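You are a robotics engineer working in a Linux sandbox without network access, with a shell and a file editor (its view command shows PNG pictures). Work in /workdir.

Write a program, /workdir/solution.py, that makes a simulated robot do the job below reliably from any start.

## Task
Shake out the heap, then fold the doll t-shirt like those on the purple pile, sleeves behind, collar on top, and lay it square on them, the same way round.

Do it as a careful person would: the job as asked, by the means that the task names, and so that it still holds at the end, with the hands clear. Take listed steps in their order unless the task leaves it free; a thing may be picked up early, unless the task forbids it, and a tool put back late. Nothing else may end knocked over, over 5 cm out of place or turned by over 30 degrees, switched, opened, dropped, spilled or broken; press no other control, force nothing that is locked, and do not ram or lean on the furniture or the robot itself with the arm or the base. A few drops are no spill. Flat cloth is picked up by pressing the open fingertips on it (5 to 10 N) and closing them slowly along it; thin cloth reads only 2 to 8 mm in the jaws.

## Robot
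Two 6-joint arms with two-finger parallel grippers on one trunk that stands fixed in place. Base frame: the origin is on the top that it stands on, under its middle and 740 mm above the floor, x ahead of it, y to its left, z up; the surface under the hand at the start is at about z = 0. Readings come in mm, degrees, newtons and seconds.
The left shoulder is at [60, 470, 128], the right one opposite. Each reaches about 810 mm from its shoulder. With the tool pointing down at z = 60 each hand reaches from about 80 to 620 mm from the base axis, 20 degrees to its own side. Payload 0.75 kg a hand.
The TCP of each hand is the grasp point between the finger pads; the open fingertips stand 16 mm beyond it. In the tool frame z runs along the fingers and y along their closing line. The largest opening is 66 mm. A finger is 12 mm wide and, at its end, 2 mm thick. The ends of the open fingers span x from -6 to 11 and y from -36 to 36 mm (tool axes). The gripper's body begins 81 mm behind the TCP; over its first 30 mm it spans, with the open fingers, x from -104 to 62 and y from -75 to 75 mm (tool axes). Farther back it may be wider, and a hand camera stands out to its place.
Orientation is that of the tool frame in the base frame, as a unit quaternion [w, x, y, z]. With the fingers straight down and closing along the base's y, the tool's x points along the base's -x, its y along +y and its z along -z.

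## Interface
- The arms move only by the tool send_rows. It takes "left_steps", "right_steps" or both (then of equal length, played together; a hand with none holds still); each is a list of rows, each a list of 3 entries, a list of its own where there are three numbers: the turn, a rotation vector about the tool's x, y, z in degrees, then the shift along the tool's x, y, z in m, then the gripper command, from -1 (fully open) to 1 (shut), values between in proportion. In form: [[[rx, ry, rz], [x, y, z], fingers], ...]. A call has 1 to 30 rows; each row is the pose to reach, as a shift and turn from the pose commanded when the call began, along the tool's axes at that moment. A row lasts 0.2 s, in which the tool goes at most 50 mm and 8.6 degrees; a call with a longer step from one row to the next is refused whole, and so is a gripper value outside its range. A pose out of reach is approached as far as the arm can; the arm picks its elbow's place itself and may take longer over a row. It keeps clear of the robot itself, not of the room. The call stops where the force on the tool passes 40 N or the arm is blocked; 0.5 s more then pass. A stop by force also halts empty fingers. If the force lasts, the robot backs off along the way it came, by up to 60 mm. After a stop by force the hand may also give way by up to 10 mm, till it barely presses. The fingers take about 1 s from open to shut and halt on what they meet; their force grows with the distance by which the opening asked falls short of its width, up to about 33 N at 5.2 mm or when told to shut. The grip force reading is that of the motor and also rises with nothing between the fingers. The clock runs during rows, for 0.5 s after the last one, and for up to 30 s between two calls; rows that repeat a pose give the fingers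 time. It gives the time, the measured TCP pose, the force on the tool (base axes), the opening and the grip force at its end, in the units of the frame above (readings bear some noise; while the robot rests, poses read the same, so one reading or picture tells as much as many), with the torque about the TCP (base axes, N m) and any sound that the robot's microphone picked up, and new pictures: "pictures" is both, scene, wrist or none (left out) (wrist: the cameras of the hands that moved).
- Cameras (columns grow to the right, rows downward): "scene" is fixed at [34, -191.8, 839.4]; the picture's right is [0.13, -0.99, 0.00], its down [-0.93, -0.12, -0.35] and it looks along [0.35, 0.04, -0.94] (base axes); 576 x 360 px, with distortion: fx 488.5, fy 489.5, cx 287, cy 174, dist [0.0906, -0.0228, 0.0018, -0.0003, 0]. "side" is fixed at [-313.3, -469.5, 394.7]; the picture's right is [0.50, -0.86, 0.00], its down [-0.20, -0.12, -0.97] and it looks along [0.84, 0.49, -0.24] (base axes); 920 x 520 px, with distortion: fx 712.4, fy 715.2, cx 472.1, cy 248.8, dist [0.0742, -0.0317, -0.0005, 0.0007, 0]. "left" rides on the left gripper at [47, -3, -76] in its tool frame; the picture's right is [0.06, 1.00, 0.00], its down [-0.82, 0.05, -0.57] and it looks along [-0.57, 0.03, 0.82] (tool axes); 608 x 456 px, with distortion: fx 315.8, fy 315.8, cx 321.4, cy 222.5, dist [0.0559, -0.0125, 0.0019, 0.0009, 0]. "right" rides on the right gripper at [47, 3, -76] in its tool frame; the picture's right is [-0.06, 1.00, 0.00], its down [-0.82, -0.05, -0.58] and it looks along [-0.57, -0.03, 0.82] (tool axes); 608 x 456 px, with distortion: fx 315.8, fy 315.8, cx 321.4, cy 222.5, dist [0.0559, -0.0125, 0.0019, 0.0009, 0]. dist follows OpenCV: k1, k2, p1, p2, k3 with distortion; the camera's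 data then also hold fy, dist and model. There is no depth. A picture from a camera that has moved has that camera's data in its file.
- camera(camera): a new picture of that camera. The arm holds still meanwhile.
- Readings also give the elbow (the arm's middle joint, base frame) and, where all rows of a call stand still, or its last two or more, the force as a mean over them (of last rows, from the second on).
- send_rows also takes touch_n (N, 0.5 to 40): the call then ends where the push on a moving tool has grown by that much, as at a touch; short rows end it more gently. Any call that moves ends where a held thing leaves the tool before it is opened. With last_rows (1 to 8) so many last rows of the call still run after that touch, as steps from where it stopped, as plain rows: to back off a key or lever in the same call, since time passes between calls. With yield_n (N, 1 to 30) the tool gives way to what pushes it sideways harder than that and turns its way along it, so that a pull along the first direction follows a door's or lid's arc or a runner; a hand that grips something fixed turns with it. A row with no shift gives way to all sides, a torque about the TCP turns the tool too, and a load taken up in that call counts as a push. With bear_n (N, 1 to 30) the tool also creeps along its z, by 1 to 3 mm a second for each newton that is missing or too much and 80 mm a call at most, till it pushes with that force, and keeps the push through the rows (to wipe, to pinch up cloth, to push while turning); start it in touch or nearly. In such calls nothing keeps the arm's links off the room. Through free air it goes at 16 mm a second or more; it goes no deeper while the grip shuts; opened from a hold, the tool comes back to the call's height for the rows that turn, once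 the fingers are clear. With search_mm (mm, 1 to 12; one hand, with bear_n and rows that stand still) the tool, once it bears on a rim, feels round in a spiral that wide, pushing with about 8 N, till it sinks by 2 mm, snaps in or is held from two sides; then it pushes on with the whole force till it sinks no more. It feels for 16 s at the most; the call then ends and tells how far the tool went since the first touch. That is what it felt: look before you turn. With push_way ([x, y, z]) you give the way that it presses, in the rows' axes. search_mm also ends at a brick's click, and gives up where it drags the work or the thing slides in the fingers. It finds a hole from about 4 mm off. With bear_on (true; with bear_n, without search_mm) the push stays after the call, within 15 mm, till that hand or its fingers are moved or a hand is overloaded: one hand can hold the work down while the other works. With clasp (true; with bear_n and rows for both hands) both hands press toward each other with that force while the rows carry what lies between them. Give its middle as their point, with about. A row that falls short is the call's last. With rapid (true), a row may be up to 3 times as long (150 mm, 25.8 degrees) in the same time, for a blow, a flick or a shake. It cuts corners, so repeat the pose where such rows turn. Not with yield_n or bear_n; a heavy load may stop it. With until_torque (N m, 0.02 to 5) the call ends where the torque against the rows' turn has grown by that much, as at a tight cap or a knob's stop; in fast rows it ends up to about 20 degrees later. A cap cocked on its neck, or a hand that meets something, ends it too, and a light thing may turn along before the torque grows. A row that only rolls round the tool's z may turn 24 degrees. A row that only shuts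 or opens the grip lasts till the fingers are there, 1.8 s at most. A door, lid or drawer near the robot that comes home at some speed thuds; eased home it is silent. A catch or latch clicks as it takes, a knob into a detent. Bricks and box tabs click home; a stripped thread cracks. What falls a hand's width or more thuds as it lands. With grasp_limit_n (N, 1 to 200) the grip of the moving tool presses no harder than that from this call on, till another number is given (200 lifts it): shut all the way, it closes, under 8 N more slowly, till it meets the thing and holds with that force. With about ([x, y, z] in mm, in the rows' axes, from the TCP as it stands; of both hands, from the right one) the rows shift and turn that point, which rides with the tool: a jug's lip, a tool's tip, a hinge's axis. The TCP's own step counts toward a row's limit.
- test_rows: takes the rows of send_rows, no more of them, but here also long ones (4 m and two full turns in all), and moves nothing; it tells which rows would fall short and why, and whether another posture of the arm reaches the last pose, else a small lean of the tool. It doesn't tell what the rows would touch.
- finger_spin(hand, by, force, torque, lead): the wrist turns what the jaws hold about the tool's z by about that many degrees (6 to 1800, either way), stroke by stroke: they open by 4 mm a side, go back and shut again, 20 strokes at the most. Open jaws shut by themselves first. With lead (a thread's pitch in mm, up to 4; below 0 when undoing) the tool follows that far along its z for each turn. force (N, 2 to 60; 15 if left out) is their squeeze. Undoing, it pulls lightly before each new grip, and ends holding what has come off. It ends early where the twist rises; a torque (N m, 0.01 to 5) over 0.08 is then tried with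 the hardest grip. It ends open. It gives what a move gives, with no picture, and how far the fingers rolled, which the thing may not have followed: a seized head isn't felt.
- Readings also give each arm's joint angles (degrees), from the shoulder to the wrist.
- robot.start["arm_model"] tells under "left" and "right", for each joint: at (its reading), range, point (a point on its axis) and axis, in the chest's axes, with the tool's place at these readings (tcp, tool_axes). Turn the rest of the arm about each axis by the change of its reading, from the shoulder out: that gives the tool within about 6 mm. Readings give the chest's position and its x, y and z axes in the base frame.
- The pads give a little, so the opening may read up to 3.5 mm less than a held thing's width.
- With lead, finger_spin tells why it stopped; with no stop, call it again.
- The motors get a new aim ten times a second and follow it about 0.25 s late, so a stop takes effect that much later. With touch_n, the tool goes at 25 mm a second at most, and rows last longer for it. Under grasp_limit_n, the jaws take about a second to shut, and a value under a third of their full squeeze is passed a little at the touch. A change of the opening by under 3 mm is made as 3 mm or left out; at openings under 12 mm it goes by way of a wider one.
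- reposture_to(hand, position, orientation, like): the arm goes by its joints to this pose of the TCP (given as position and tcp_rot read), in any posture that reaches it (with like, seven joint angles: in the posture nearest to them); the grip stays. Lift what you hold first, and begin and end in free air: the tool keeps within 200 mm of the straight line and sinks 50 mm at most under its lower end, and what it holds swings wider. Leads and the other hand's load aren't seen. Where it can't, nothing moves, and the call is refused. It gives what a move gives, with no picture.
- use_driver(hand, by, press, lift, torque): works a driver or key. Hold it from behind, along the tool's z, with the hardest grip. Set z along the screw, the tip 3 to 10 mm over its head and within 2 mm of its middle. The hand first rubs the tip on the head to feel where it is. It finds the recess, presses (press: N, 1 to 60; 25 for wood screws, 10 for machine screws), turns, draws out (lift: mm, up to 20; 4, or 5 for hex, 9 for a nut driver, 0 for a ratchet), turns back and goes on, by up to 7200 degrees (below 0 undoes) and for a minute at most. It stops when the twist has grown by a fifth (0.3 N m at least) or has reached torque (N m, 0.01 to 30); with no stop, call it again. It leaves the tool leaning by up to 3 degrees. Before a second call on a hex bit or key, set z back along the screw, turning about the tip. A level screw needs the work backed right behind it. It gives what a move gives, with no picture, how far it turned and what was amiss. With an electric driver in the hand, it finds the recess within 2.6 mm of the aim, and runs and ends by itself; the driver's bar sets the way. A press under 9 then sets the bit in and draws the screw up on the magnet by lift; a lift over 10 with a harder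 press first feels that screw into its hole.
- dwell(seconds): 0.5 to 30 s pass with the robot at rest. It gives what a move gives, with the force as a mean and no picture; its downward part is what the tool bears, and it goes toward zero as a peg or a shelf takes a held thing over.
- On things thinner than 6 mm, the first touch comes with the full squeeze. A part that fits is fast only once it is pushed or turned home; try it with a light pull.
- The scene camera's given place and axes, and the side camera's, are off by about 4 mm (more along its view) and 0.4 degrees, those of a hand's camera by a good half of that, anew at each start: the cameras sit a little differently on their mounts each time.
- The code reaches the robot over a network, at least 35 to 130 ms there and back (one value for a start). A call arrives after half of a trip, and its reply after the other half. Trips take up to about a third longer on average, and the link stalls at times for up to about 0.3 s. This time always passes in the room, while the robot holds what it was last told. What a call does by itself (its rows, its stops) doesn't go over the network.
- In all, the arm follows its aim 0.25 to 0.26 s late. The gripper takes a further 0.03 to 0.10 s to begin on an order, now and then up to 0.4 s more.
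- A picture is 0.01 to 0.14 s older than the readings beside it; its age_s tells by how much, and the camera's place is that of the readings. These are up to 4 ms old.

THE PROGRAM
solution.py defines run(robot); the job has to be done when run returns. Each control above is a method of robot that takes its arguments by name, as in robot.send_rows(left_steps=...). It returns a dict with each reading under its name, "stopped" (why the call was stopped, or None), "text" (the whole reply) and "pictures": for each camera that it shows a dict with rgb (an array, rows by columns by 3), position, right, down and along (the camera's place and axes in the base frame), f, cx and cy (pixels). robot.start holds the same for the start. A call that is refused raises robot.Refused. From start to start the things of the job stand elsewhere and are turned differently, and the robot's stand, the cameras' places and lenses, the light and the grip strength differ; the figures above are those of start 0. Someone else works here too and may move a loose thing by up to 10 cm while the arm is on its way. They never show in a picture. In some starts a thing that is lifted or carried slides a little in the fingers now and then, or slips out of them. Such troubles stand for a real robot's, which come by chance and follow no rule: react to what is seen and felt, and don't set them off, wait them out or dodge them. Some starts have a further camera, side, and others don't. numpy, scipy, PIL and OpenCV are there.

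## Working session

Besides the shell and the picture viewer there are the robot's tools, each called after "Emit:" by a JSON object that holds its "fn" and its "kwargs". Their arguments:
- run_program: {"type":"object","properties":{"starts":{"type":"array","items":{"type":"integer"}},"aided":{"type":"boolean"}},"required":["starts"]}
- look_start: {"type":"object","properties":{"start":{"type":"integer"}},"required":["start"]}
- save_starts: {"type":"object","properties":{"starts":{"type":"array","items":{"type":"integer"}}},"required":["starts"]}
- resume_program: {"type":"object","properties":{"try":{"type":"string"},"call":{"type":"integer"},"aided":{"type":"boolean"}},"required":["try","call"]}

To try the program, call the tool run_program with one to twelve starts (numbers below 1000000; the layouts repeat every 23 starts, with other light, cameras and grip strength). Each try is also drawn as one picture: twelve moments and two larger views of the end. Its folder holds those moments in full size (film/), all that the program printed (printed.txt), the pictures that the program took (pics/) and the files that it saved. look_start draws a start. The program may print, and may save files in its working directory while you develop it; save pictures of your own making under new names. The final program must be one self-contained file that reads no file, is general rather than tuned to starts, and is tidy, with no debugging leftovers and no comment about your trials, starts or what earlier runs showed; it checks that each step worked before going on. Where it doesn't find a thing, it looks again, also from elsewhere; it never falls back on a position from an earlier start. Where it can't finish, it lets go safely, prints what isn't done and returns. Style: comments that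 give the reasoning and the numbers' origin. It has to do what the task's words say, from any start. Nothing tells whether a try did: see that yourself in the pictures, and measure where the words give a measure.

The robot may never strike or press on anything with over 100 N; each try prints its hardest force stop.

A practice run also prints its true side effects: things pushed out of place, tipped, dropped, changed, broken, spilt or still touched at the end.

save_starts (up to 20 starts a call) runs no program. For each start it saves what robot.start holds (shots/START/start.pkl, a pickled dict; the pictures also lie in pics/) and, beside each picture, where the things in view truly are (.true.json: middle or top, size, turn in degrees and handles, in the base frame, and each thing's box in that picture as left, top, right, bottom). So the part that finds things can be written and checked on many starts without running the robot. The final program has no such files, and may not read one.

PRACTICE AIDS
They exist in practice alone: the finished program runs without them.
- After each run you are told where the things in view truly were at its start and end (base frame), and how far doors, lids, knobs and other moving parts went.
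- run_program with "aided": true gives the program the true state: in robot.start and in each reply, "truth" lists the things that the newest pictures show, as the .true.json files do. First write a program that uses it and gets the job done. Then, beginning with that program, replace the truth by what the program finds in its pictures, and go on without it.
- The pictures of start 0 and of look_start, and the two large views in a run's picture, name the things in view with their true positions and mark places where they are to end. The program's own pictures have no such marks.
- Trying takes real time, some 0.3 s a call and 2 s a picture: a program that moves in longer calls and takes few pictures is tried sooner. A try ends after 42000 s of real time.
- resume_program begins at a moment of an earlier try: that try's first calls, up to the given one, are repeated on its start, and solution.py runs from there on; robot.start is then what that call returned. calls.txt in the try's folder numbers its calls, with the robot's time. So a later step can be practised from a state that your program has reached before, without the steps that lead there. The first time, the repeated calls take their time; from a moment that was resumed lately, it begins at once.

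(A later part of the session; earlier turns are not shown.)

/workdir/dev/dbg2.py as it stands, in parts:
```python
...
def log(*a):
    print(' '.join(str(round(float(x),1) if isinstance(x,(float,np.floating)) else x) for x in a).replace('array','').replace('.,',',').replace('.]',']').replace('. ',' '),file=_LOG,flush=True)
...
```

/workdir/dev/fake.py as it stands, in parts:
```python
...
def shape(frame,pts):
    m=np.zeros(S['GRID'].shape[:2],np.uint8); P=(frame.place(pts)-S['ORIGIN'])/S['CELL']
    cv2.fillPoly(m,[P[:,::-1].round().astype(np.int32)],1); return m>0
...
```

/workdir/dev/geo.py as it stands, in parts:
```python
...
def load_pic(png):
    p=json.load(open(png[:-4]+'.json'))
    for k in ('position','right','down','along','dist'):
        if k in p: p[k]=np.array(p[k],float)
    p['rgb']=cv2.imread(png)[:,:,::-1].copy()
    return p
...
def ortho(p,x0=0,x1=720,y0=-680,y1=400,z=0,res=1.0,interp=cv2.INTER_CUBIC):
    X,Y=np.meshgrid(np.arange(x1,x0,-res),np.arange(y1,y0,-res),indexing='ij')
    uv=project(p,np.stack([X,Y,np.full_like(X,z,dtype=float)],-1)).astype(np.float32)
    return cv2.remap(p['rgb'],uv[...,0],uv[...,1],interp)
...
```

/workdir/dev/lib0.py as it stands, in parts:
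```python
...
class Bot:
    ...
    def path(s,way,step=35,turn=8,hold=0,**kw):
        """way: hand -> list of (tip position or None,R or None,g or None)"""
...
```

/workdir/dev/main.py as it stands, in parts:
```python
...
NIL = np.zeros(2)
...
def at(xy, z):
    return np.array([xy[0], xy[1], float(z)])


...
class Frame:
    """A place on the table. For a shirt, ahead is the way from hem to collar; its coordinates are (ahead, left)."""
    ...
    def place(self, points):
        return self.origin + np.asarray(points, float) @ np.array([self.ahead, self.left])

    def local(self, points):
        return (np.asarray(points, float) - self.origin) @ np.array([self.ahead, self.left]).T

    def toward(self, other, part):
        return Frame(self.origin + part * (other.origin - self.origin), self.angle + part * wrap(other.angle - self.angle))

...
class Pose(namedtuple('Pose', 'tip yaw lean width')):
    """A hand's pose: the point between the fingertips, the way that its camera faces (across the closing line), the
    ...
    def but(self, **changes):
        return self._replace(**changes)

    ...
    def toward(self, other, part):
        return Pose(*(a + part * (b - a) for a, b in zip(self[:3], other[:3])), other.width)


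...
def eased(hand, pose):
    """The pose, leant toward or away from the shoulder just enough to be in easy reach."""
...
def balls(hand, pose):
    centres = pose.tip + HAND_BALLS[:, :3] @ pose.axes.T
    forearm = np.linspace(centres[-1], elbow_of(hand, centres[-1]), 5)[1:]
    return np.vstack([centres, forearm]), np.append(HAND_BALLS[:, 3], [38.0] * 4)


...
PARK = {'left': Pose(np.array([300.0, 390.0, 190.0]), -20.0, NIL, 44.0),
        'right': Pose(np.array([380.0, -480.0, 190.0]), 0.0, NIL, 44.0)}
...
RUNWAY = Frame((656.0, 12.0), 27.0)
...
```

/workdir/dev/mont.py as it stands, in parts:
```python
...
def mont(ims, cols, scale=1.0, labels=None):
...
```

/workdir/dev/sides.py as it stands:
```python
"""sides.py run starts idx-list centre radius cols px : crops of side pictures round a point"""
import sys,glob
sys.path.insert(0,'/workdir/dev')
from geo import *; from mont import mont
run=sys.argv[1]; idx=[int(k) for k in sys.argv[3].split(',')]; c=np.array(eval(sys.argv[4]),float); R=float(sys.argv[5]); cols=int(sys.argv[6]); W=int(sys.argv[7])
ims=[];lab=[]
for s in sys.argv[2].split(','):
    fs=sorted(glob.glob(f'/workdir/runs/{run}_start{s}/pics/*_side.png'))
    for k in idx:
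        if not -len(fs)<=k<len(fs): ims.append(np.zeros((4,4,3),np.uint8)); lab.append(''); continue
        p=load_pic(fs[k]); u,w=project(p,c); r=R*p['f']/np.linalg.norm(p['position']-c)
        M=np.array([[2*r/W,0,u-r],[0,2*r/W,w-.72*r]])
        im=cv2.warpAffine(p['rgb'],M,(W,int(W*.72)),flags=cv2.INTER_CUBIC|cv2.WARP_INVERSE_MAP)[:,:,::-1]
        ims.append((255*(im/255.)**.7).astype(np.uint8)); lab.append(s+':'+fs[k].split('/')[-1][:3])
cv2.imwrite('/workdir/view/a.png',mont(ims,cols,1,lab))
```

View /workdir/view/a.png

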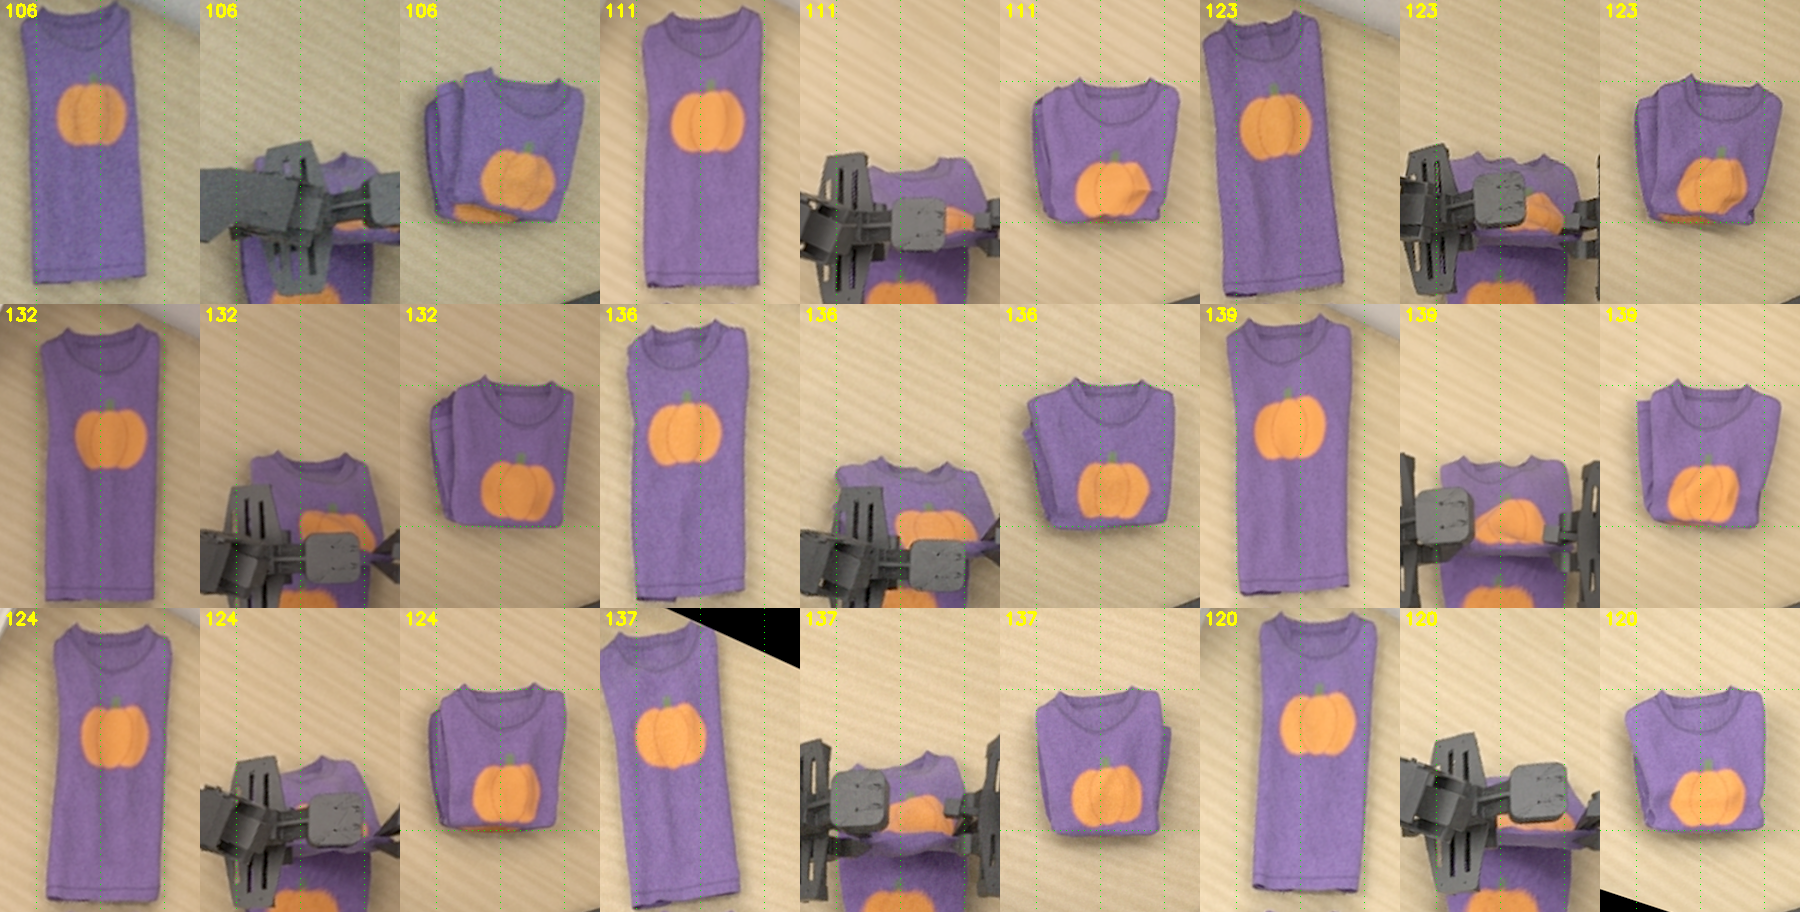

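```bash
cd /workdir && grep -h "^LAID" runs/036_start106/log.txt | cut -c1-900; grep -h "^LOOK" runs/036_start106/log.txt | tail -2; grep -h "^LAID" runs/036_start123/log.txt | cut -c1-900; ls runs/036_start106/ runs/036_start106/film; python3 - <<'EOF'
import json,glob
f=sorted(glob.glob('/workdir/shots/100/pics/*scene*.true.json'))[0]
print(open(f).read()[:2500])
EOF
```

```text
LAID {'name': 'purple doll t-shirt', 'centre': [261.0, -217.0, 53.0], 'corners': [[171.0, -177.0, 45.0], [200.0, -301.0, 61.0], [365.0, -266.0, 49.0], [292.0, -102.0, 46.0]], 'top_z': 75.0, 'own_corners': [[306.0, -115.0, 50.0], [332.0, -224.0, 49.0], [295.0, -177.0, 45.0], [288.0, -222.0, 52.0]], 'lies_open': 0.3, 'neck': [348.0, -201.0, 37.0]}
LOOK oc [[233, -215, 2], [285, -228, 2], [347, 13, 1], [353, 17, 9]] neck [387, 84, 5] open 49.0 top 27.0
LOOK oc [[336, -117, 2], [366, -163, 2], [568, -13, 1], [578, -20, 6]] neck [649, 10, 3] open 49.0 top 24.0
LAID {'name': 'purple doll t-shirt', 'centre': [251.0, -216.0, 53.0], 'corners': [[162.0, -174.0, 53.0], [194.0, -294.0, 60.0], [351.0, -275.0, 42.0], [285.0, -108.0, 51.0]], 'top_z': 79.0, 'own_corners': [[300.0, -131.0, 48.0], [315.0, -209.0, 51.0], [283.0, -227.0, 59.0], [273.0, -217.0, 59.0]], 'lies_open': 0.3, 'neck': [343.0, -201.0, 41.0]}
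runs/036_start106/:
calls.txt
film
film.png
log.txt
pics
printed.txt
solution.py

runs/036_start106/film:
00_0s.png
01_17s.png
02_43s.png
03_67s.png
04_84s.png
05_103s.png
06_119s.png
07_141s.png
08_167s.png
09_202s.png
10_234s.png
11_255s.png
{"time_s": 0.0, "things": [{"name": "purple doll t-shirt", "centre": [363.0, -123.0, 21.0], "corners": [[309.0, -32.0, 10.0], [294.0, -215.0, 14.0], [471.0, -194.0, 4.0], [387.0, -44.0, 27.0]], "top_z": 62.0, "own_corners": [[305.0, -205.0, 2.0], [355.0, -188.0, 21.0], [460.0, -198.0, 3.0], [321.0, -32.0, 1.0]], "lies_open": 0.26, "neck": [451.0, -148.0, 8.0], "box": [192, 105, 294, 206]}, {"name": "folded doll t-shirt", "centre": [375.0, -488.0, 30.0], "size": [163.0, 178.0, 20.0], "yaw": -107.0, "tilt": 0, "foot_top_z": [20.0, 40.0], "box": [389, 83, 474, 169]}, {"name": "folded doll t-shirt", "centre": [383.0, -494.0, 10.0], "size": [163.0, 178.0, 20.0], "yaw": -110.0, "tilt": 0, "foot_top_z": [-2.0, 22.0], "box": [384, 85, 456, 171]}, {"name": "scrap tray", "centre": [235.0, 200.0, 11.0], "size": [85.0, 70.0, 22.0], "yaw": -86.0, "tilt": 0, "foot_top_z": [0.0, 22.0], "box": [32, 225, 90, 276]}]}
```

```bash
cd /workdir && cat > dev/halves.py <<'EOF'
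import sys,re,numpy as np
run=sys.argv[1]
def U(a): return np.array([np.cos(np.radians(a)),np.sin(np.radians(a))])
nums=lambda l:[float(x) for x in re.findall(r'-?\d+\.?\d*',l)]
R=[]
for s in sys.argv[2].split(','):
    L=open(f'/workdir/runs/{run}_start{s}/log.txt').read().split('\n')
    k=[i for i,l in enumerate(L) if l.startswith('MID')]
    if not k: print(s,'-'); continue
    k=k[0]
    j=max(i for i in range(k) if L[i].startswith('PILE')); p=nums(L[j]); r=nums(L[k+1]) if 'true rel' in L[k+1] else nums(L[j+1])
    a=p[2]; o=np.array(p[:2])+r[0]*U(a)+r[1]*U(a+90); a+=r[2]
    l=[l for l in L if l.startswith('LAID')][0]; t=eval(l[5:]); f=lambda q:((np.array(q)[:,:2]-o)@np.array([U(a),U(a+90)]).T)
    oc=f(t['own_corners']); neck=f([t['neck']])[0]; c=sorted(f(t['corners']).tolist(),key=lambda q:(q[0]>0,q[1]))
    lk=nums([l for l in L[:k] if l.startswith('LOOK')][-1]); soc=np.array(lk[:12]).reshape(4,3)[:,:2]; sn=np.array(lk[12:14])
    ly=nums([l for l in L[:k] if l.startswith('lying')][-1]); ang=ly[-2]; F=np.array([U(ang),U(ang+90)]).T
    so=(soc-np.array(ly[:2]))@F; sn=(sn-np.array(ly[:2]))@F
    b=nums([l for l in L if l.startswith(' band')][0]); e=nums([l for l in L if l.startswith(' roll')][0])
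    hem=oc[:2].mean(0); hemdir=np.degrees(np.arctan2(*(oc[0]-oc[1])))
    mid=(b[0]+b[1])/2
    row=dict(neck=neck[1],necka=neck[0],hem=hem[1]-(so[:2,1].mean()-sn[1]),hema=hem[0],hemdir=hemdir,hemw=np.linalg.norm(oc[0]-oc[1]),hemw0=np.linalg.norm(so[0]-so[1]),foldL=c[1][0]-c[0][0],foldmid=(c[0][1]+c[1][1])/2,band=mid,sneck=sn[1],grip=b[2]-b[4],end=e[2]-e[4],endmid=(e[3]+e[5]-b[3]-b[5])/2-r[1])
    R.append(list(row.values()))
    if len(R)==1: print('    ',' '.join(f'{k:>7}' for k in row))
    print(f'{s:>4}',' '.join(f'{v:7.0f}' for v in row.values()))
R=np.array(R); print('mean',' '.join(f'{v:7.1f}' for v in R.mean(0))); print('sd  ',' '.join(f'{v:7.1f}' for v in R.std(0))); print('corr',' '.join(f'{v:7.2f}' for v in np.corrcoef(R.T)[0]))
EOF
python3 dev/halves.py 036 106,111,120,131,136,138,117,123,124,132,139,137
```

```text
        neck   necka     hem    hema  hemdir    hemw   hemw0   foldL foldmid    band   sneck    grip     end  endmid
 106     -36      93      -4      80      12     112      55      26      -2      -1      -5      -1      16      -2
 111     -22      83      -4      66       2      76      45       3      -6       2      -7      -5      -3       1
 120       2      83       5      63       3      73      37      -4     -10      -3      -3      -3      -2       1
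 131      -8      88      -1      75      20     104      70      28       4      -6      -9      -6       6       5
 136     -18      90      12      52      -0      72      53      -3      -7      -0     -10     -13     -10       2
 138      -8      80     -17      52      -0      94      50       1      -0       3      -4       0       3      -2
 117       7      76       9      37     -10      66      34     -18     -15       1      -4      -7      -8       0
 123     -34      86      -4      65      11      79      62      15      -2       2      -6       1       2       5
 124      -2      90      -1      67      -0      64      39       4      -0      -6      -6      -8      -4       0
 132     -29      92       2      56      -0      59      27       3      -7      -2     -17       3       3       6
 139     -13      86       2      62      18      85      41      10      -2      -1       1       2       7      -1
 137       3      87     -13      56       9      70      36      -0      -4       1      -4      -4       0       0
mean   -13.1    86.2    -1.2    61.0     5.3    79.5    45.8     5.5    -4.3    -0.7    -6.2    -3.4     0.8     1.4
sd      14.2     4.8     7.8    10.9     8.4    15.7    12.1    12.3     4.9     2.8     4.3     4.5     6.8     2.4
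corr    1.00   -0.55    0.05   -0.48   -0.29   -0.32   -0.35   -0.58   -0.27   -0.22    0.37   -0.41   -0.49   -0.25
```

```bash
cd /workdir && ls -d runs/026*; grep -n "def \|bear\|press(" dev/x8.py | tail -30; for d in runs/026*; do echo $d $(ls $d/pics/*_side.png | wc -l) $(tail -1 $d/calls.txt | cut -c1-60); done
```

```text
runs/026_start0
runs/026_start1
runs/026_start10
runs/026_start11
runs/026_start12
runs/026_start2
runs/026_start3
runs/026_start4
runs/026_start5
runs/026_start6
runs/026_start7
runs/026_start8
9:def fit_near(view, patch, line, guess, reach, swing):
14:def fit_lying(view, patch, guess, left=HEM[1], right=HEM[1]):
25:def open_by_ends(arms, mask):
43:def press_and_slide(arms, stations, force):
48:                     bear_n=force, push_way=(down / np.linalg.norm(down)).tolist())
51:def smooth(arms, shirt, length, extra):
58:def tuck(arms, mask, shirt, length, side, lines, top):
74:def slide_strip(arms, shirt, goal):
80:def snap(arms):
84:def slide_pile(arms, route, top, force):
91:    arms.play({'right': [eased('right', poses[0])] * 7}, bear_n=force); rep(arms, 'pressed', ['right'])
95:        arms.play({'right': [eased('right', pose.shifted(STILL, sunk)) for pose in part + part[-1:]]}, bear_n=force)
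100:def piles(arms):
105:def halve_onto(arms, mask, shirt, pile, high):
115:    def station(part, z):
127:def survey(arms, near, height=3.0, without=None):
136:def run(robot):
runs/026_start0 6 73 169.4 s camera
runs/026_start1 6 75 163.2 s camera
runs/026_start10 6 72 152.7 s camera
runs/026_start11 6 75 175.2 s camera
runs/026_start12 6 72 155.2 s camera
runs/026_start2 6 72 153.1 s camera
runs/026_start3 6 72 160.7 s camera
runs/026_start4 1 8 15.0 s send_rows
runs/026_start5 1 8 20.1 s send_rows
runs/026_start6 6 73 161.9 s camera
runs/026_start7 6 72 154.9 s camera
runs/026_start8 1 8 13.9 s send_rows
```

```bash
cd /workdir && sed -n 84,99p dev/x8.py; tail -12 dev/x8.py; python3 dev/sides.py 026 0,1,2,3,6,7 -2,-1 "(290,-290,40)" 260 4 380
```

```text
def slide_pile(arms, route, top, force):
    frames = [route[0]]
    for a, b in zip(route, route[1:]):
        count = int(max(np.linalg.norm(b.origin - a.origin) / 18.0, abs(wrap(b.angle - a.angle)) / 4.0)) + 1
        frames += [a.toward(b, (k + 1) / count) for k in range(count)]
    poses = [Pose(at(frame.origin, top + 10.0), frame.angle, UPRIGHT, 66.0) for frame in frames]
    arms.move({'right': [poses[0].shifted(STILL, 80.0), poses[0]]})
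    arms.play({'right': [eased('right', poses[0])] * 7}, bear_n=force); rep(arms, 'pressed', ['right'])
    for first in range(1, len(poses), 29):
        sunk = arms.pose['right'].tip[2] - top - 10.0
        part = poses[first:first + 29]
        arms.play({'right': [eased('right', pose.shifted(STILL, sunk)) for pose in part + part[-1:]]}, bear_n=force)
    rep(arms, 'slid', ['right'])
    arms.move({'right': [poses[-1].shifted(STILL, 70.0)]})


        slide_pile(arms, [home, via, stage], 40.0, 12.0)
        park(arms); view = View(arms.picture('scene'), 33.0); piles(arms)
        patch = view.cloth & (np.abs(stage.local(GRID)) < (104.0, 120.0)).all(-1)
        pile, misfit = fit_pile(view, patch); log('pile', stage.origin, stage.angle, pile.origin, pile.angle, misfit)
        if abs(wrap(pile.angle - stage.angle)) > 25: pile = stage
        halve_onto(arms, mask, shirt, pile, high)
        view, mask = survey(arms, stage.origin, 50.0); piles(arms); snap(arms)
        final, size = fit_box(mask, pile.angle); log('final', pile.local(final.origin), wrap(final.angle - pile.angle), size)
        slide_pile(arms, [pile, via, home], 66.0, 12.0)
        arms.move({'right': [Pose(np.array([420.0, -150.0, 200.0]), 45.0, UPRIGHT, 44.0)]}); arms.picture('scene'); log(brief(arms)); piles(arms)
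    except Halt as why:
        print('halt', why); log('HALT', why)
```

View /workdir/view/a.png

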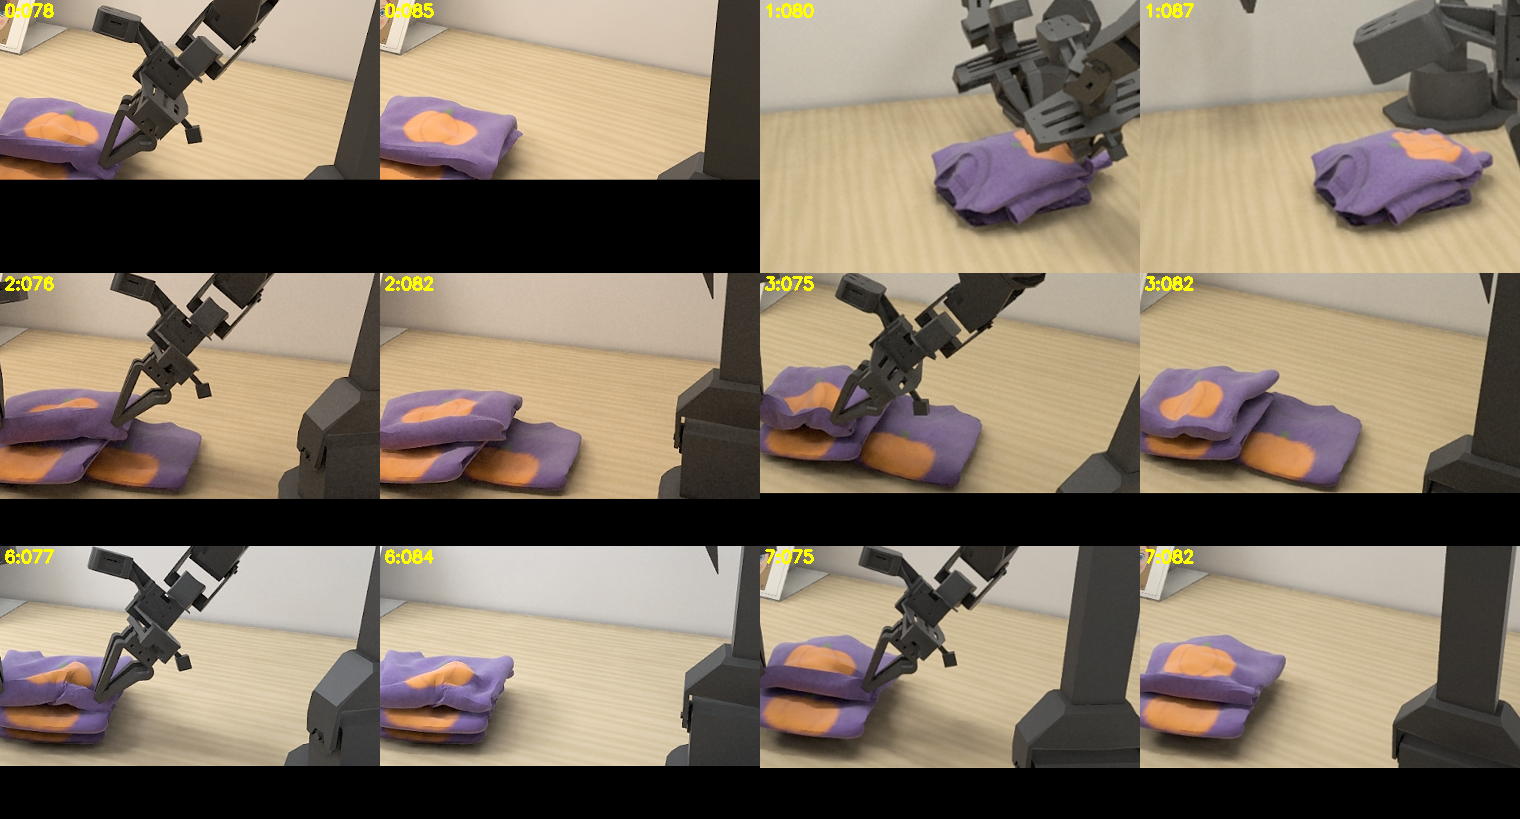

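```bash
cd /workdir && python3 - <<'EOF'
import sys,glob
sys.path.insert(0,'/workdir/dev')
from geo import *; from mont import mont
ims=[];lab=[]
for s in (0,2,6,7,10,11,12):
    sc=sorted(glob.glob(f'/workdir/runs/026_start{s}/pics/*_scene.png'))
    for f in sc[-2:]:
        im=ortho(load_pic(f),120,520,-600,-60,45,1.6)[:,:,::-1]; ims.append((255*(im/255.)**.7).astype(np.uint8)); lab.append(f'{s}:{f[-13:-10]}')
cv2.imwrite('/workdir/view/a.png',mont(ims,4,1,lab))
EOF
```

```text
(no output)
```

View /workdir/view/a.png

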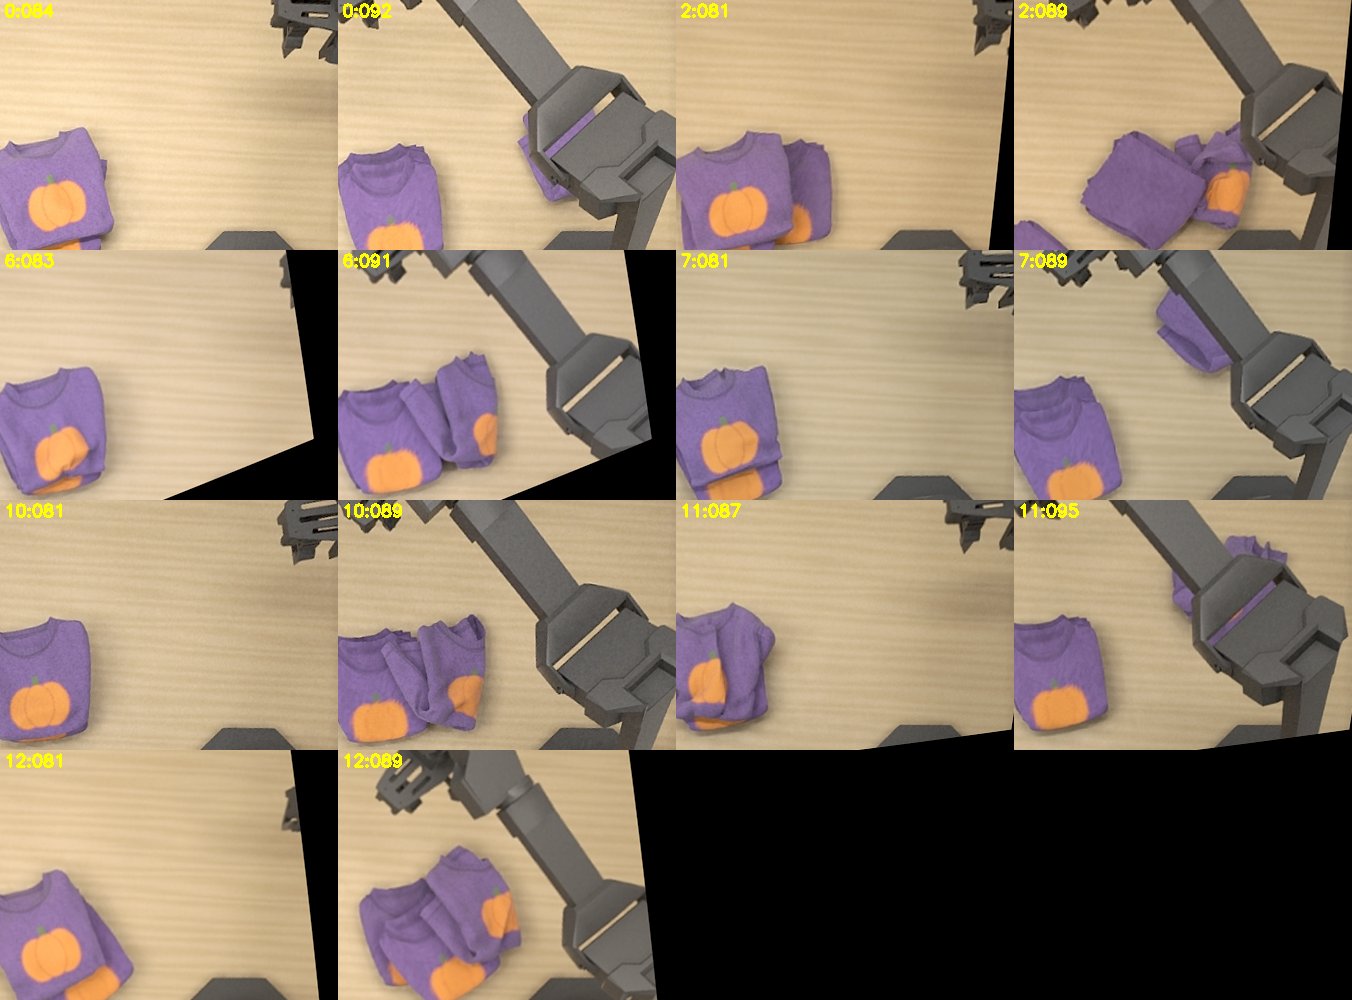

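```bash
cd /workdir && cat > dev/sym.py <<'EOF'
import sys,glob,re
sys.path.insert(0,'/workdir/dev')
from geo import *
from fake import S
run=sys.argv[1]; R=[]
for s in sys.argv[2].split(','):
    d=f'/workdir/runs/{run}_start{s}'; L=open(d+'/log.txt').read().split('\n')
    ly=[[float(x) for x in re.findall(r'-?\d+\.?\d*',l)] for l in L if l.startswith('lying')][-1]
    F=S['Frame'](ly[:2],ly[-2])
    for f in sorted(glob.glob(d+'/pics/*_scene.png')):
        v=S['View'](load_pic(f),8.); m=[b for b in S['purple_things'](v) if S['sample'](b,F.place([-40,0])) and S['sample'](b,F.place([-320,0]))]
        if m: break
    P=F.local(S['GRID'][m[0]]); o=F.local(S['GRID'][m[0]&v.orange]).mean(0)
    row=[o[0],o[1]]+[g(P[np.abs(P[:,0]-x)<5,1]) for x in (-40,-110,-183,-260,-322) for g in (np.max,np.min)]
    R.append(row); print(f'{s:>4}',' '.join(f'{v:5.0f}' for v in row))
print('mean',' '.join(f'{v:5.0f}' for v in np.mean(R,0))); print('sd  ',' '.join(f'{v:5.0f}' for v in np.std(R,0)))
EOF
python3 dev/sym.py 036 106,111,120,131,136,138,117,123,124,132,139,137; python3 - <<'EOF'
import cv2,glob,numpy as np
a=cv2.imread('/workdir/runs/036_start106/pics/123_side.png'); b=cv2.imread(sorted(glob.glob('/workdir/runs/036_start117/pics/*_side.png'))[-1]); c=cv2.imread(sorted(glob.glob('/workdir/runs/036_start117/pics/*_scene.png'))[-1]); d=cv2.imread('/workdir/runs/036_start106/pics/120_scene.png')
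cv2.imwrite('/workdir/view/a.png',np.vstack([np.hstack([a,b]),np.hstack([cv2.resize(d,(920,575)),cv2.resize(c,(920,575))])]))
EOF
grep -h "^END" runs/036_start117/log.txt | cut -c1-400;  grep -h "from" runs/036_start1{06,11,20,32}/log.txt | tr '\n' ';'
```

```text
 106  -137   -12    69   -65    63   -67    67   -68    68   -69    71   -69
 111  -140    -4    79   -68    71   -68    71   -68    73   -69    71   -70
 120  -137    -7    68   -76    63   -72    65   -70    66   -68    67   -65
 131  -140    -0    71   -84    68   -81    69   -80    70   -80    70   -79
 136  -138     3    67   -80    64   -74    69   -68    72   -66    71   -63
 138  -138    -5    80   -72    75   -69    75   -68    73   -66    70   -64
 117  -135    -1    80   -71    72   -68    68   -66    68   -67    67   -66
 123  -139    -4    76   -67    69   -68    72   -67    71   -69    76   -73
 124  -137   -11    68   -77    59   -74    59   -73    65   -71    69   -71
 132  -140   -13    73   -73    64   -70    67   -69    67   -67    67   -66
 139  -139    -0    74   -79    67   -75    68   -69    69   -66    69   -66
 137  -137    -2    78   -72    68   -67    68   -64    70   -65    69   -66
mean  -138    -5    74   -74    67   -71    68   -69    69   -69    70   -68
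sd       2     5     5     5     4     4     4     4     3     4     2     4
END pile [ 261 -429] 7.0 lower [([9, 4, 0])] corners [[-93, 52, 44], [-81, -80, 51], [84, -78, 52], [48, 84, 51]] oc [[31, 45, 47], [44, -20, 49], [32, 34, 46], [35, -32, 57]] neck [[78, 6, 42]] centre [[-17, -6, 52]] top 75.0 {'lies_open': 0.29}
 from [-42 -74] [-329  -69]; from [-46  71] [-331   72]; from [-44 -76] [-332  -68]; from [-45  73] [-328   70]; from [-43 -75] [-331  -68]; from [-43  73] [-331   72]; from [-43 -75] [-331  -69]; from [-43  72] [-328   70];
```

View /workdir/view/a.png

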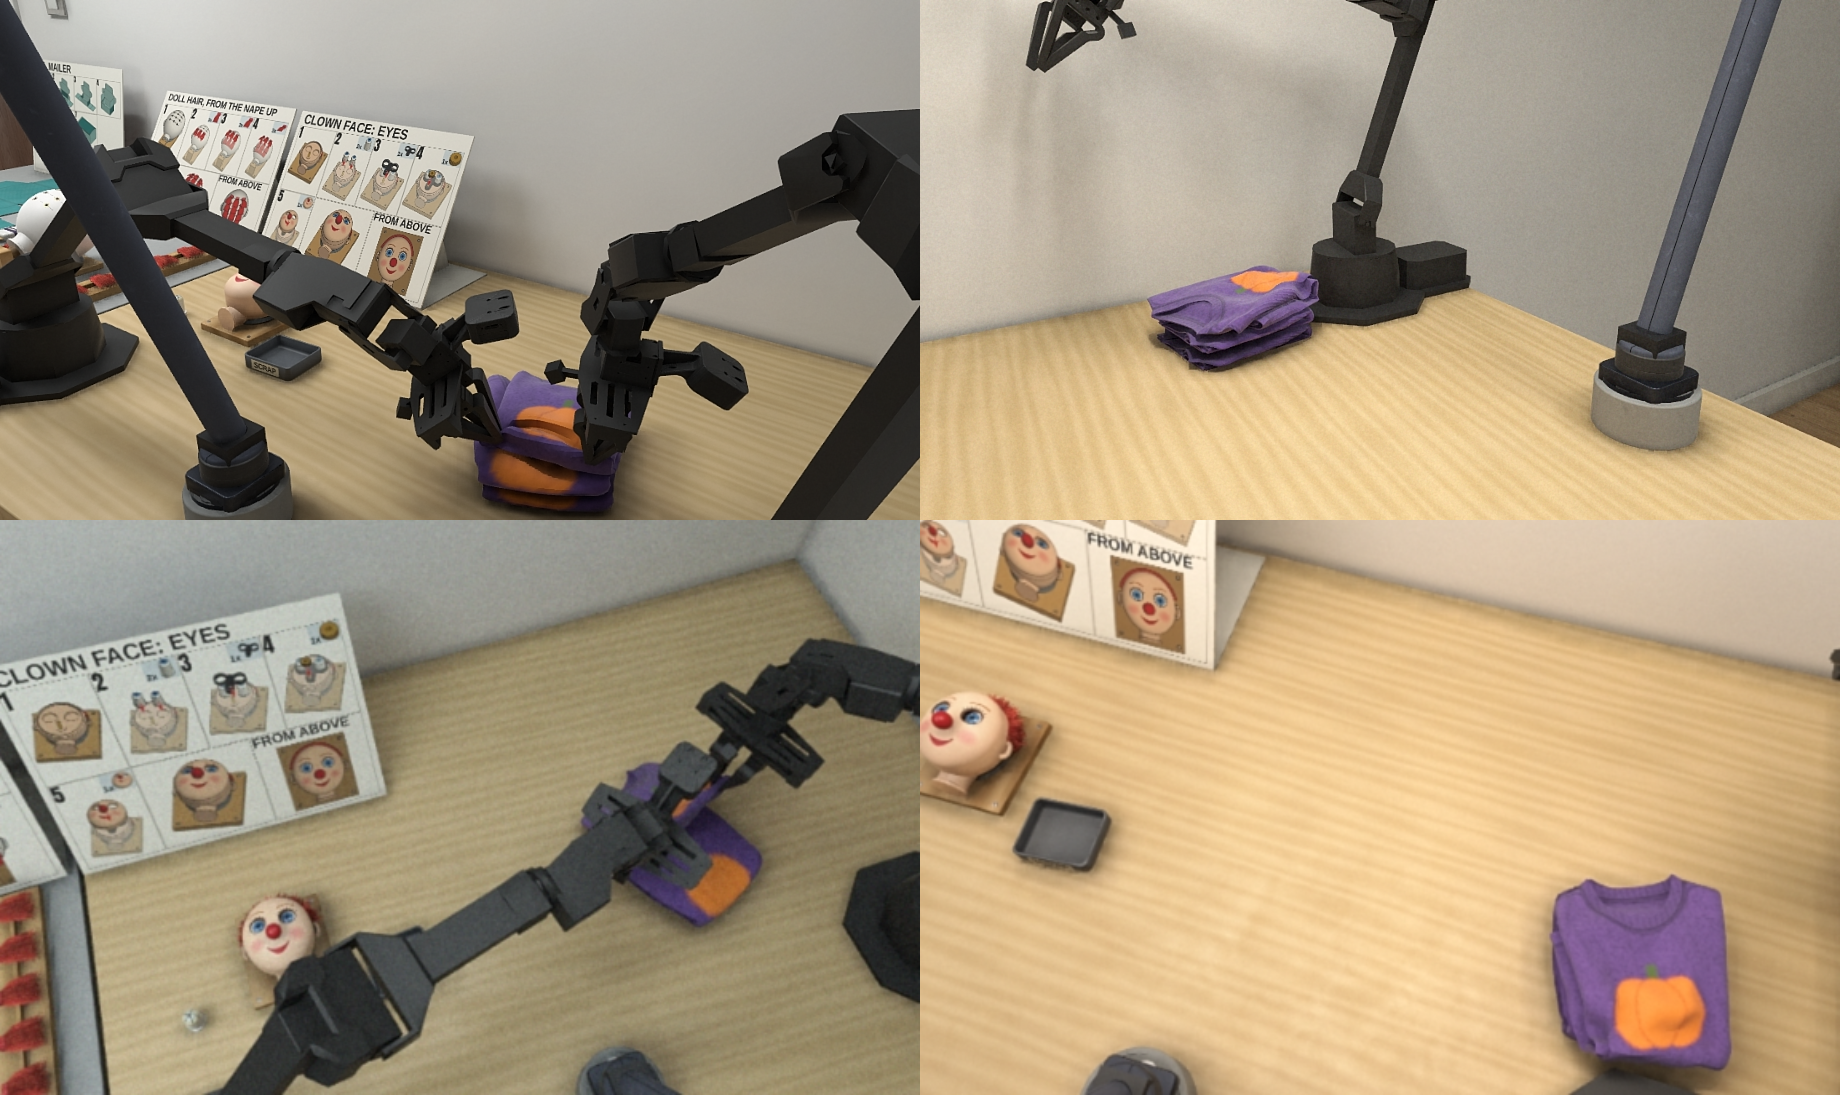

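```bash
cd /workdir && cat > dev/leaf.py <<'EOF'
import sys,glob
sys.path.insert(0,'/workdir/dev')
from geo import *
run=sys.argv[1]
for s in sys.argv[2].split(','):
    fs=sorted(glob.glob(f'/workdir/runs/{run}_start{s}/pics/*_scene.png')); out=[]; ref=None
    for f in fs[1:]:
        g=cv2.cvtColor(ortho(load_pic(f),440,620,90,230,0,1.0),cv2.COLOR_RGB2GRAY).astype(np.float32)
        if ref is None: ref=g[30:-30,30:-30]
        r=cv2.matchTemplate(g,ref,cv2.TM_CCOEFF_NORMED); i,j=np.unravel_index(r.argmax(),r.shape)
        o=(30-int(i),30-int(j))
        if r.max()>.7 and (not out or max(abs(o[0]-out[-1][1][0]),abs(o[1]-out[-1][1][1]))>1): out.append((f[-13:-10],o))
    print(s,out,[f[-13:-10] for f in fs[1:9]])
EOF
python3 dev/leaf.py 036 106,120,123,131,139,111; grep -h -E "ROOM|TEXT|NEAR|STRAIN" runs/036_start*/log.txt | cut -c1-110 | head -20; grep -h -E "grasp|^lying|fill" runs/036_start106/log.txt | cut -c1-200
```

```text
106 [('002', (0, 0)), ('069', (-12, 23))] ['002', '004', '024', '029', '046', '063', '069', '072']
120 [('002', (0, 0)), ('067', (-1, 4))] ['002', '004', '024', '029', '046', '062', '067', '070']
123 [('002', (0, 0)), ('068', (-4, 12))] ['002', '004', '024', '029', '046', '063', '068', '071']
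131 [('002', (0, 0)), ('069', (-2, 8))] ['002', '004', '024', '029', '046', '063', '069', '072']
139 [('002', (0, 0)), ('069', (0, 3))] ['002', '004', '024', '029', '046', '063', '069', '072']
111 [('002', (0, 0))] ['002', '004', '023', '028', '045', '062', '067', '070']
   NEAR 8.1 [296 -71  25] [ 443 -148   98]
   STRAIN left 3.5 [466 -30  -1] -63.9 [ 18 -36]
 grasp [('left', ([292, -78]), -5, ([15, -1])), ('right', ([ 466, -148]), 25, ([0, 0]))]
lying [372 100] 75.0 2.3 | [304 -96] 74.0 2.8 | 71.0 207.3
lying [367  98] 78.0 2.3 | [ 262 -235] 74.0 2.5 | 72.6 349.8
 grasp [('left', ([426,  36]), -107, ([-1, -5])), ('right', ([ 334, -239]), 73, ([1, 5]))]
lying [396  91] 72.6 2.4 | [ 278 -237] 70.6 2.7 | 70.3 349.0
 grasp [('left', ([311,  73]), -110, ([-2, -5])), ('right', ([ 218, -197]), 70, ([2, 5]))]
lying [387  97] 70.3 2.6 | [ 255 -225] 66.3 2.2 | 67.7 347.8
lying [653  18] 29.0 2.6 | [ 350 -145] 28.0 2.3 | 28.3 343.9
 grasp [('left', ([473, -33]), -62, ([ 19, -35])), ('right', ([ 514, -111]), -62, ([-7, 13]))]
```

```bash
cd /workdir && python3 - <<'EOF'
import sys,glob
sys.path.insert(0,'/workdir/dev')
from geo import *
def ray(p,u,v):
    K=np.array([[p['f'],0,p['cx']],[0,p.get('fy',p['f']),p['cy']],[0,0,1]]); x,y=cv2.undistortPoints(np.array([[[u,v]]],float),K,np.array(p['dist']))[0,0]
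    d=np.array(p['along'])+x*np.array(p['right'])+y*np.array(p['down']); return np.array(p['position']),d/np.linalg.norm(d)
def tri(*rs):
    A=sum(np.eye(3)-np.outer(d,d) for o,d in rs); b=sum((np.eye(3)-np.outer(d,d))@o for o,d in rs); x=np.linalg.solve(A,b); return x.round(),[round(np.linalg.norm(np.cross(x-o,d)),1) for o,d in rs]
sc=load_pic('/workdir/runs/036_start106/pics/120_scene.png'); sd=load_pic('/workdir/runs/036_start106/pics/123_side.png')
k=576/920
print('top',tri(ray(sc,340*k,75*k),ray(sd,475,135))); print('bottom',tri(ray(sc,385*k,275*k),ray(sd,421,308)))
print('mast',[ray(sd,u,v) for u,v in ((235,450),(20,70))])
EOF
cat runs/036_start106/calls.txt | sed -n 63,71p; python3 - <<'EOF'
import cv2,numpy as np
ims=[cv2.imread(f'/workdir/runs/036_start106/pics/{k}_scene.png')[:300,:420] for k in ('063','069')]
f=cv2.imread('/workdir/runs/036_start106/film/06_119s.png'); g=cv2.imread('/workdir/runs/036_start106/film/05_103s.png'); print(f.shape)
cv2.imwrite('/workdir/view/a.png',np.hstack(ims+[cv2.resize(x,(int(300*x.shape[1]/x.shape[0]),300)) for x in (g,f)]))
EOF
```

```text
top (array([626., 139., 267.]), [np.float64(1.3), np.float64(1.3)])
bottom (array([480., 148.,   7.]), [np.float64(2.2), np.float64(2.2)])
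mast [(array([-349.2, -516.5,  502.4]), array([ 0.47045539,  0.68346166, -0.55816833])), (array([-349.2, -516.5,  502.4]), array([ 0.41600521,  0.9039861 , -0.09873596]))]
63 133.3 s send_rows
64 133.3 s camera
65 137.6 s send_rows
66 138.8 s send_rows
67 140.0 s send_rows
68 141.4 s send_rows
69 145.0 s send_rows
70 145.1 s camera
71 149.3 s send_rows
(400, 640, 3)
```

View /workdir/view/a.png

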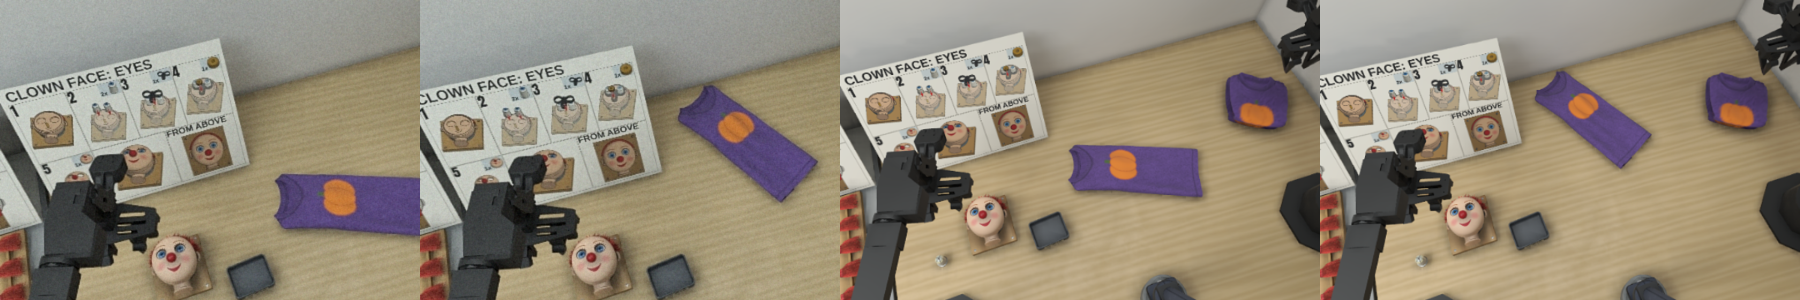

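```bash
cd /workdir && cat dev/fake.py | head -40; cat dev/dry.py; python3 - <<'EOF'
import sys
sys.path.insert(0,'/workdir/dev')
import numpy as np
S={}; exec(open('/workdir/dev/main.py').read(),S); globals().update(S)
def leaf(p):
    c,r=balls('left',p); x,y,z=c.T; d=np.maximum(0.87*(490-x)+0.49*z,122-y)-r; return round(d.min()),int(d.argmin())
f0=Frame((387,97),67.7)
out=[]
for part in np.linspace(0,1,8):
    f=f0.toward(RUNWAY,part); p=eased('left',Pose(at(f.place([-62+7*part,0]),8),f.angle-90,NIL,30.)); out.append(leaf(p))
print(out,p)
a=eased('left',p.but(tip=at(p.tip,95))); print([leaf(eased('left',a.toward(PARK['left'],t))) for t in np.linspace(0,1,11)])
b=eased('left',Pose(at((420,p.tip[1]),110),a.yaw,a.lean,30)); print([leaf(eased('left',a.toward(b,t))) for t in np.linspace(0,1,5)],[leaf(eased('left',b.toward(PARK['left'],t))) for t in np.linspace(0,1,11)])
EOF
```

```text
"""Kinematic dry run with synthetic pictures: checks code paths, reach and clearances."""
import sys,pickle,os,time,numpy as np,cv2
from scipy.spatial.transform import Rotation as Rot
os.chdir('/tmp'); src=open('/workdir/solution.py').read(); S={}; exec(compile(src,'solution.py','exec'),S)
class Fake:
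    class Refused(Exception): pass
    def __init__(s,n):
        s.start=pickle.load(open(f'/workdir/shots/{n}/start.pkl','rb')); s.r={k:v for k,v in s.start.items() if k!='truth'}; s.t=0; s.c={h:np.array(s.r[h+'_position']) for h in ('left','right')}
    def send_rows(s,**k):
        for h in ('left','right'):
            rows=k.get(h+'_steps')
            if not rows: continue
            assert len(rows)<=30
            w,x,y,z=s.r[h+'_tcp_rot']; R=Rot.from_quat([x,y,z,w]); p=s.c[h]; lp,lR=p,R; m=3 if k.get('rapid') else 1
            for rv,d,g in rows:
                q=p+R.apply(np.array(d)*1000); Q=R*Rot.from_rotvec(np.radians(rv))
                assert np.linalg.norm(q-lp)<=50*m and np.degrees((lR.inv()*Q).magnitude())<=8.6*m,(h,np.linalg.norm(q-lp),np.degrees((lR.inv()*Q).magnitude()))
                lp,lR=q,Q
            tz=(lp+16*lR.apply([0,0,1]))[2]
            if 'bear_n' in k: w=R.apply(k['push_way']); lp=lp-w*(tz+5)/w[2]; tz=-5
            s.c[h]=lp; lp=lp+[0,0,max(0,2-tz)]
            x,y,z,w=lR.as_quat(); s.r[h+'_position']=lp.tolist(); s.r[h+'_tcp_rot']=[w,x,y,z]; s.r[h+'_grip_width']=max(6,33*(1-g)); n=len(rows)
        s.t+=.2*n+.6
        return dict(s.r,stopped=None,text='',time=s.t)
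    def camera(s,camera): return dict(s.r,time=s.t,pictures={camera:s.start['pictures'].get(camera)})
def shape(frame,pts):
    m=np.zeros(S['GRID'].shape[:2],np.uint8); P=(frame.place(pts)-S['ORIGIN'])/S['CELL']
    cv2.fillPoly(m,[P[:,::-1].round().astype(np.int32)],1); return m>0
half=[(-9,18),(0,41),(-33,105),(-75,203),(-146,176),(-135,128),(-338,128)]
FULL=S['mirrored'](half)+half
"""dry.py n...: kinematic dry run of main.py with stubbed perception"""
import sys,time,io; sys.path.insert(0,'/workdir/dev')
from fake import *
F=S['Frame']; G=S['GRID']; real=dict(S)
def go(n,seed=0):
    S.update(real); rng=np.random.default_rng(n+1000*seed); buf=io.StringIO(); S['_LOG']=buf
    P=S['PILES'][n%23]; W=dict(pile=F(P[:2],P[2]),stage='heap',f=F((345+rng.normal(0,6),98+rng.normal(0,6)),75+rng.normal(0,3)),L=338)
    def poly():
        st=W['stage']
        if st in('pleat','flat'): return [(a if a>-200 else -W['L'],b) for a,b in FULL]
        strip=[(-9,18),(0,41),(-22,78),(-338,75)]
        return S['mirrored'](half if st=='x' else strip)+(half if st=='one' else strip)
    class V:
        def __init__(s,mask,h):
            s.cloth=s.purple=mask; s.wood=~mask; s.known=s.inside=np.ones_like(mask); s.orange=mask&False; s.height=h; s.camera=np.array([34,-190,840.])
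    def see_shirt(arms,pile,height,spots=(),**k):
        if W['stage']=='heap':
            S['park'](arms); v=S['View'](arms.picture('scene'),3.,hidden=S['footprint'](pile,20.)); return S['Sight'](v,S['purple_things'](v)[0])
        S['park'](arms); m=shape(W['f'],poly()); return S['Sight'](V(m,height),m)
    def after(name,fn):
        def w(*a,**k):
            r=real[name](*a,**k); fn(r,*a); return r
        S[name]=w
    after('shake_out',lambda *a:W.update(stage='pleat',L=240))
    after('smooth',lambda *a:W.update(stage='flat',L=334))
    after('tuck',lambda r,arms,sight,shirt,side,*a:W.update(stage='one' if side<0 else 'two'))
    def slid(r,arms,rows):
        if W['stage']=='two': R=S['RUNWAY']; W['f']=F(R.origin+rng.normal(0,6,2),R.angle+rng.normal(0,2))
    after('press_and_slide',slid)
    def pushed(r,arms,pile,shift,turn,top): r=S['pushed'](pile,shift,turn); W['pile']=F(r.origin+rng.normal(0,3,2),r.angle+rng.normal(0,2))
    after('push',pushed)
    def see_pile(arms,look,guess=None,hidden=None):
        S['park'](arms,aloft=True); return W['pile']
    S.update(learn_look=lambda arms,pile:(S['park'](arms,aloft=True),S['PILE']._replace(face=60.))[1],see_shirt=see_shirt,see_pile=see_pile,offset_between=lambda *a:(rng.normal(0,4,2),1.0))
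    r=Fake(n); t=time.process_time(); S['run'](r)
    return r.t,time.process_time()-t,buf.getvalue()
if __name__=='__main__':
    for n in map(int,sys.argv[2:]):
        t,c,L=go(n); print('==',n,round(t),'s cpu',round(c))
        print(L if sys.argv[1]=='v' else '\n'.join(l for l in L.split('\n') if any(k in l for k in('NEAR','ROOM','STRAIN','ROLL','HALT','BROUGHT',' roll','plan'))))
[(80, 7), (77, 0), (56, 3), (30, 3), (29, 3), (29, 3), (21, 8), (12, 8)] Pose(tip=array([606.99464117, -12.96947749,   8.        ]), yaw=np.float64(-63.0), lean=array([ 34.48230804, -30.44618913]), width=30.0)
[(27, 3), (4, 3), (17, 1), (36, 0), (67, 0), (98, 0), (128, 0), (156, 7), (173, 7), (191, 7), (209, 7)]
[(27, 3), (27, 3), (60, 3), (85, 1), (113, 0)] [(113, 0), (127, 0), (141, 0), (155, 0), (169, 0), (183, 0), (196, 0), (207, 7), (207, 7), (208, 7), (209, 7)]
```

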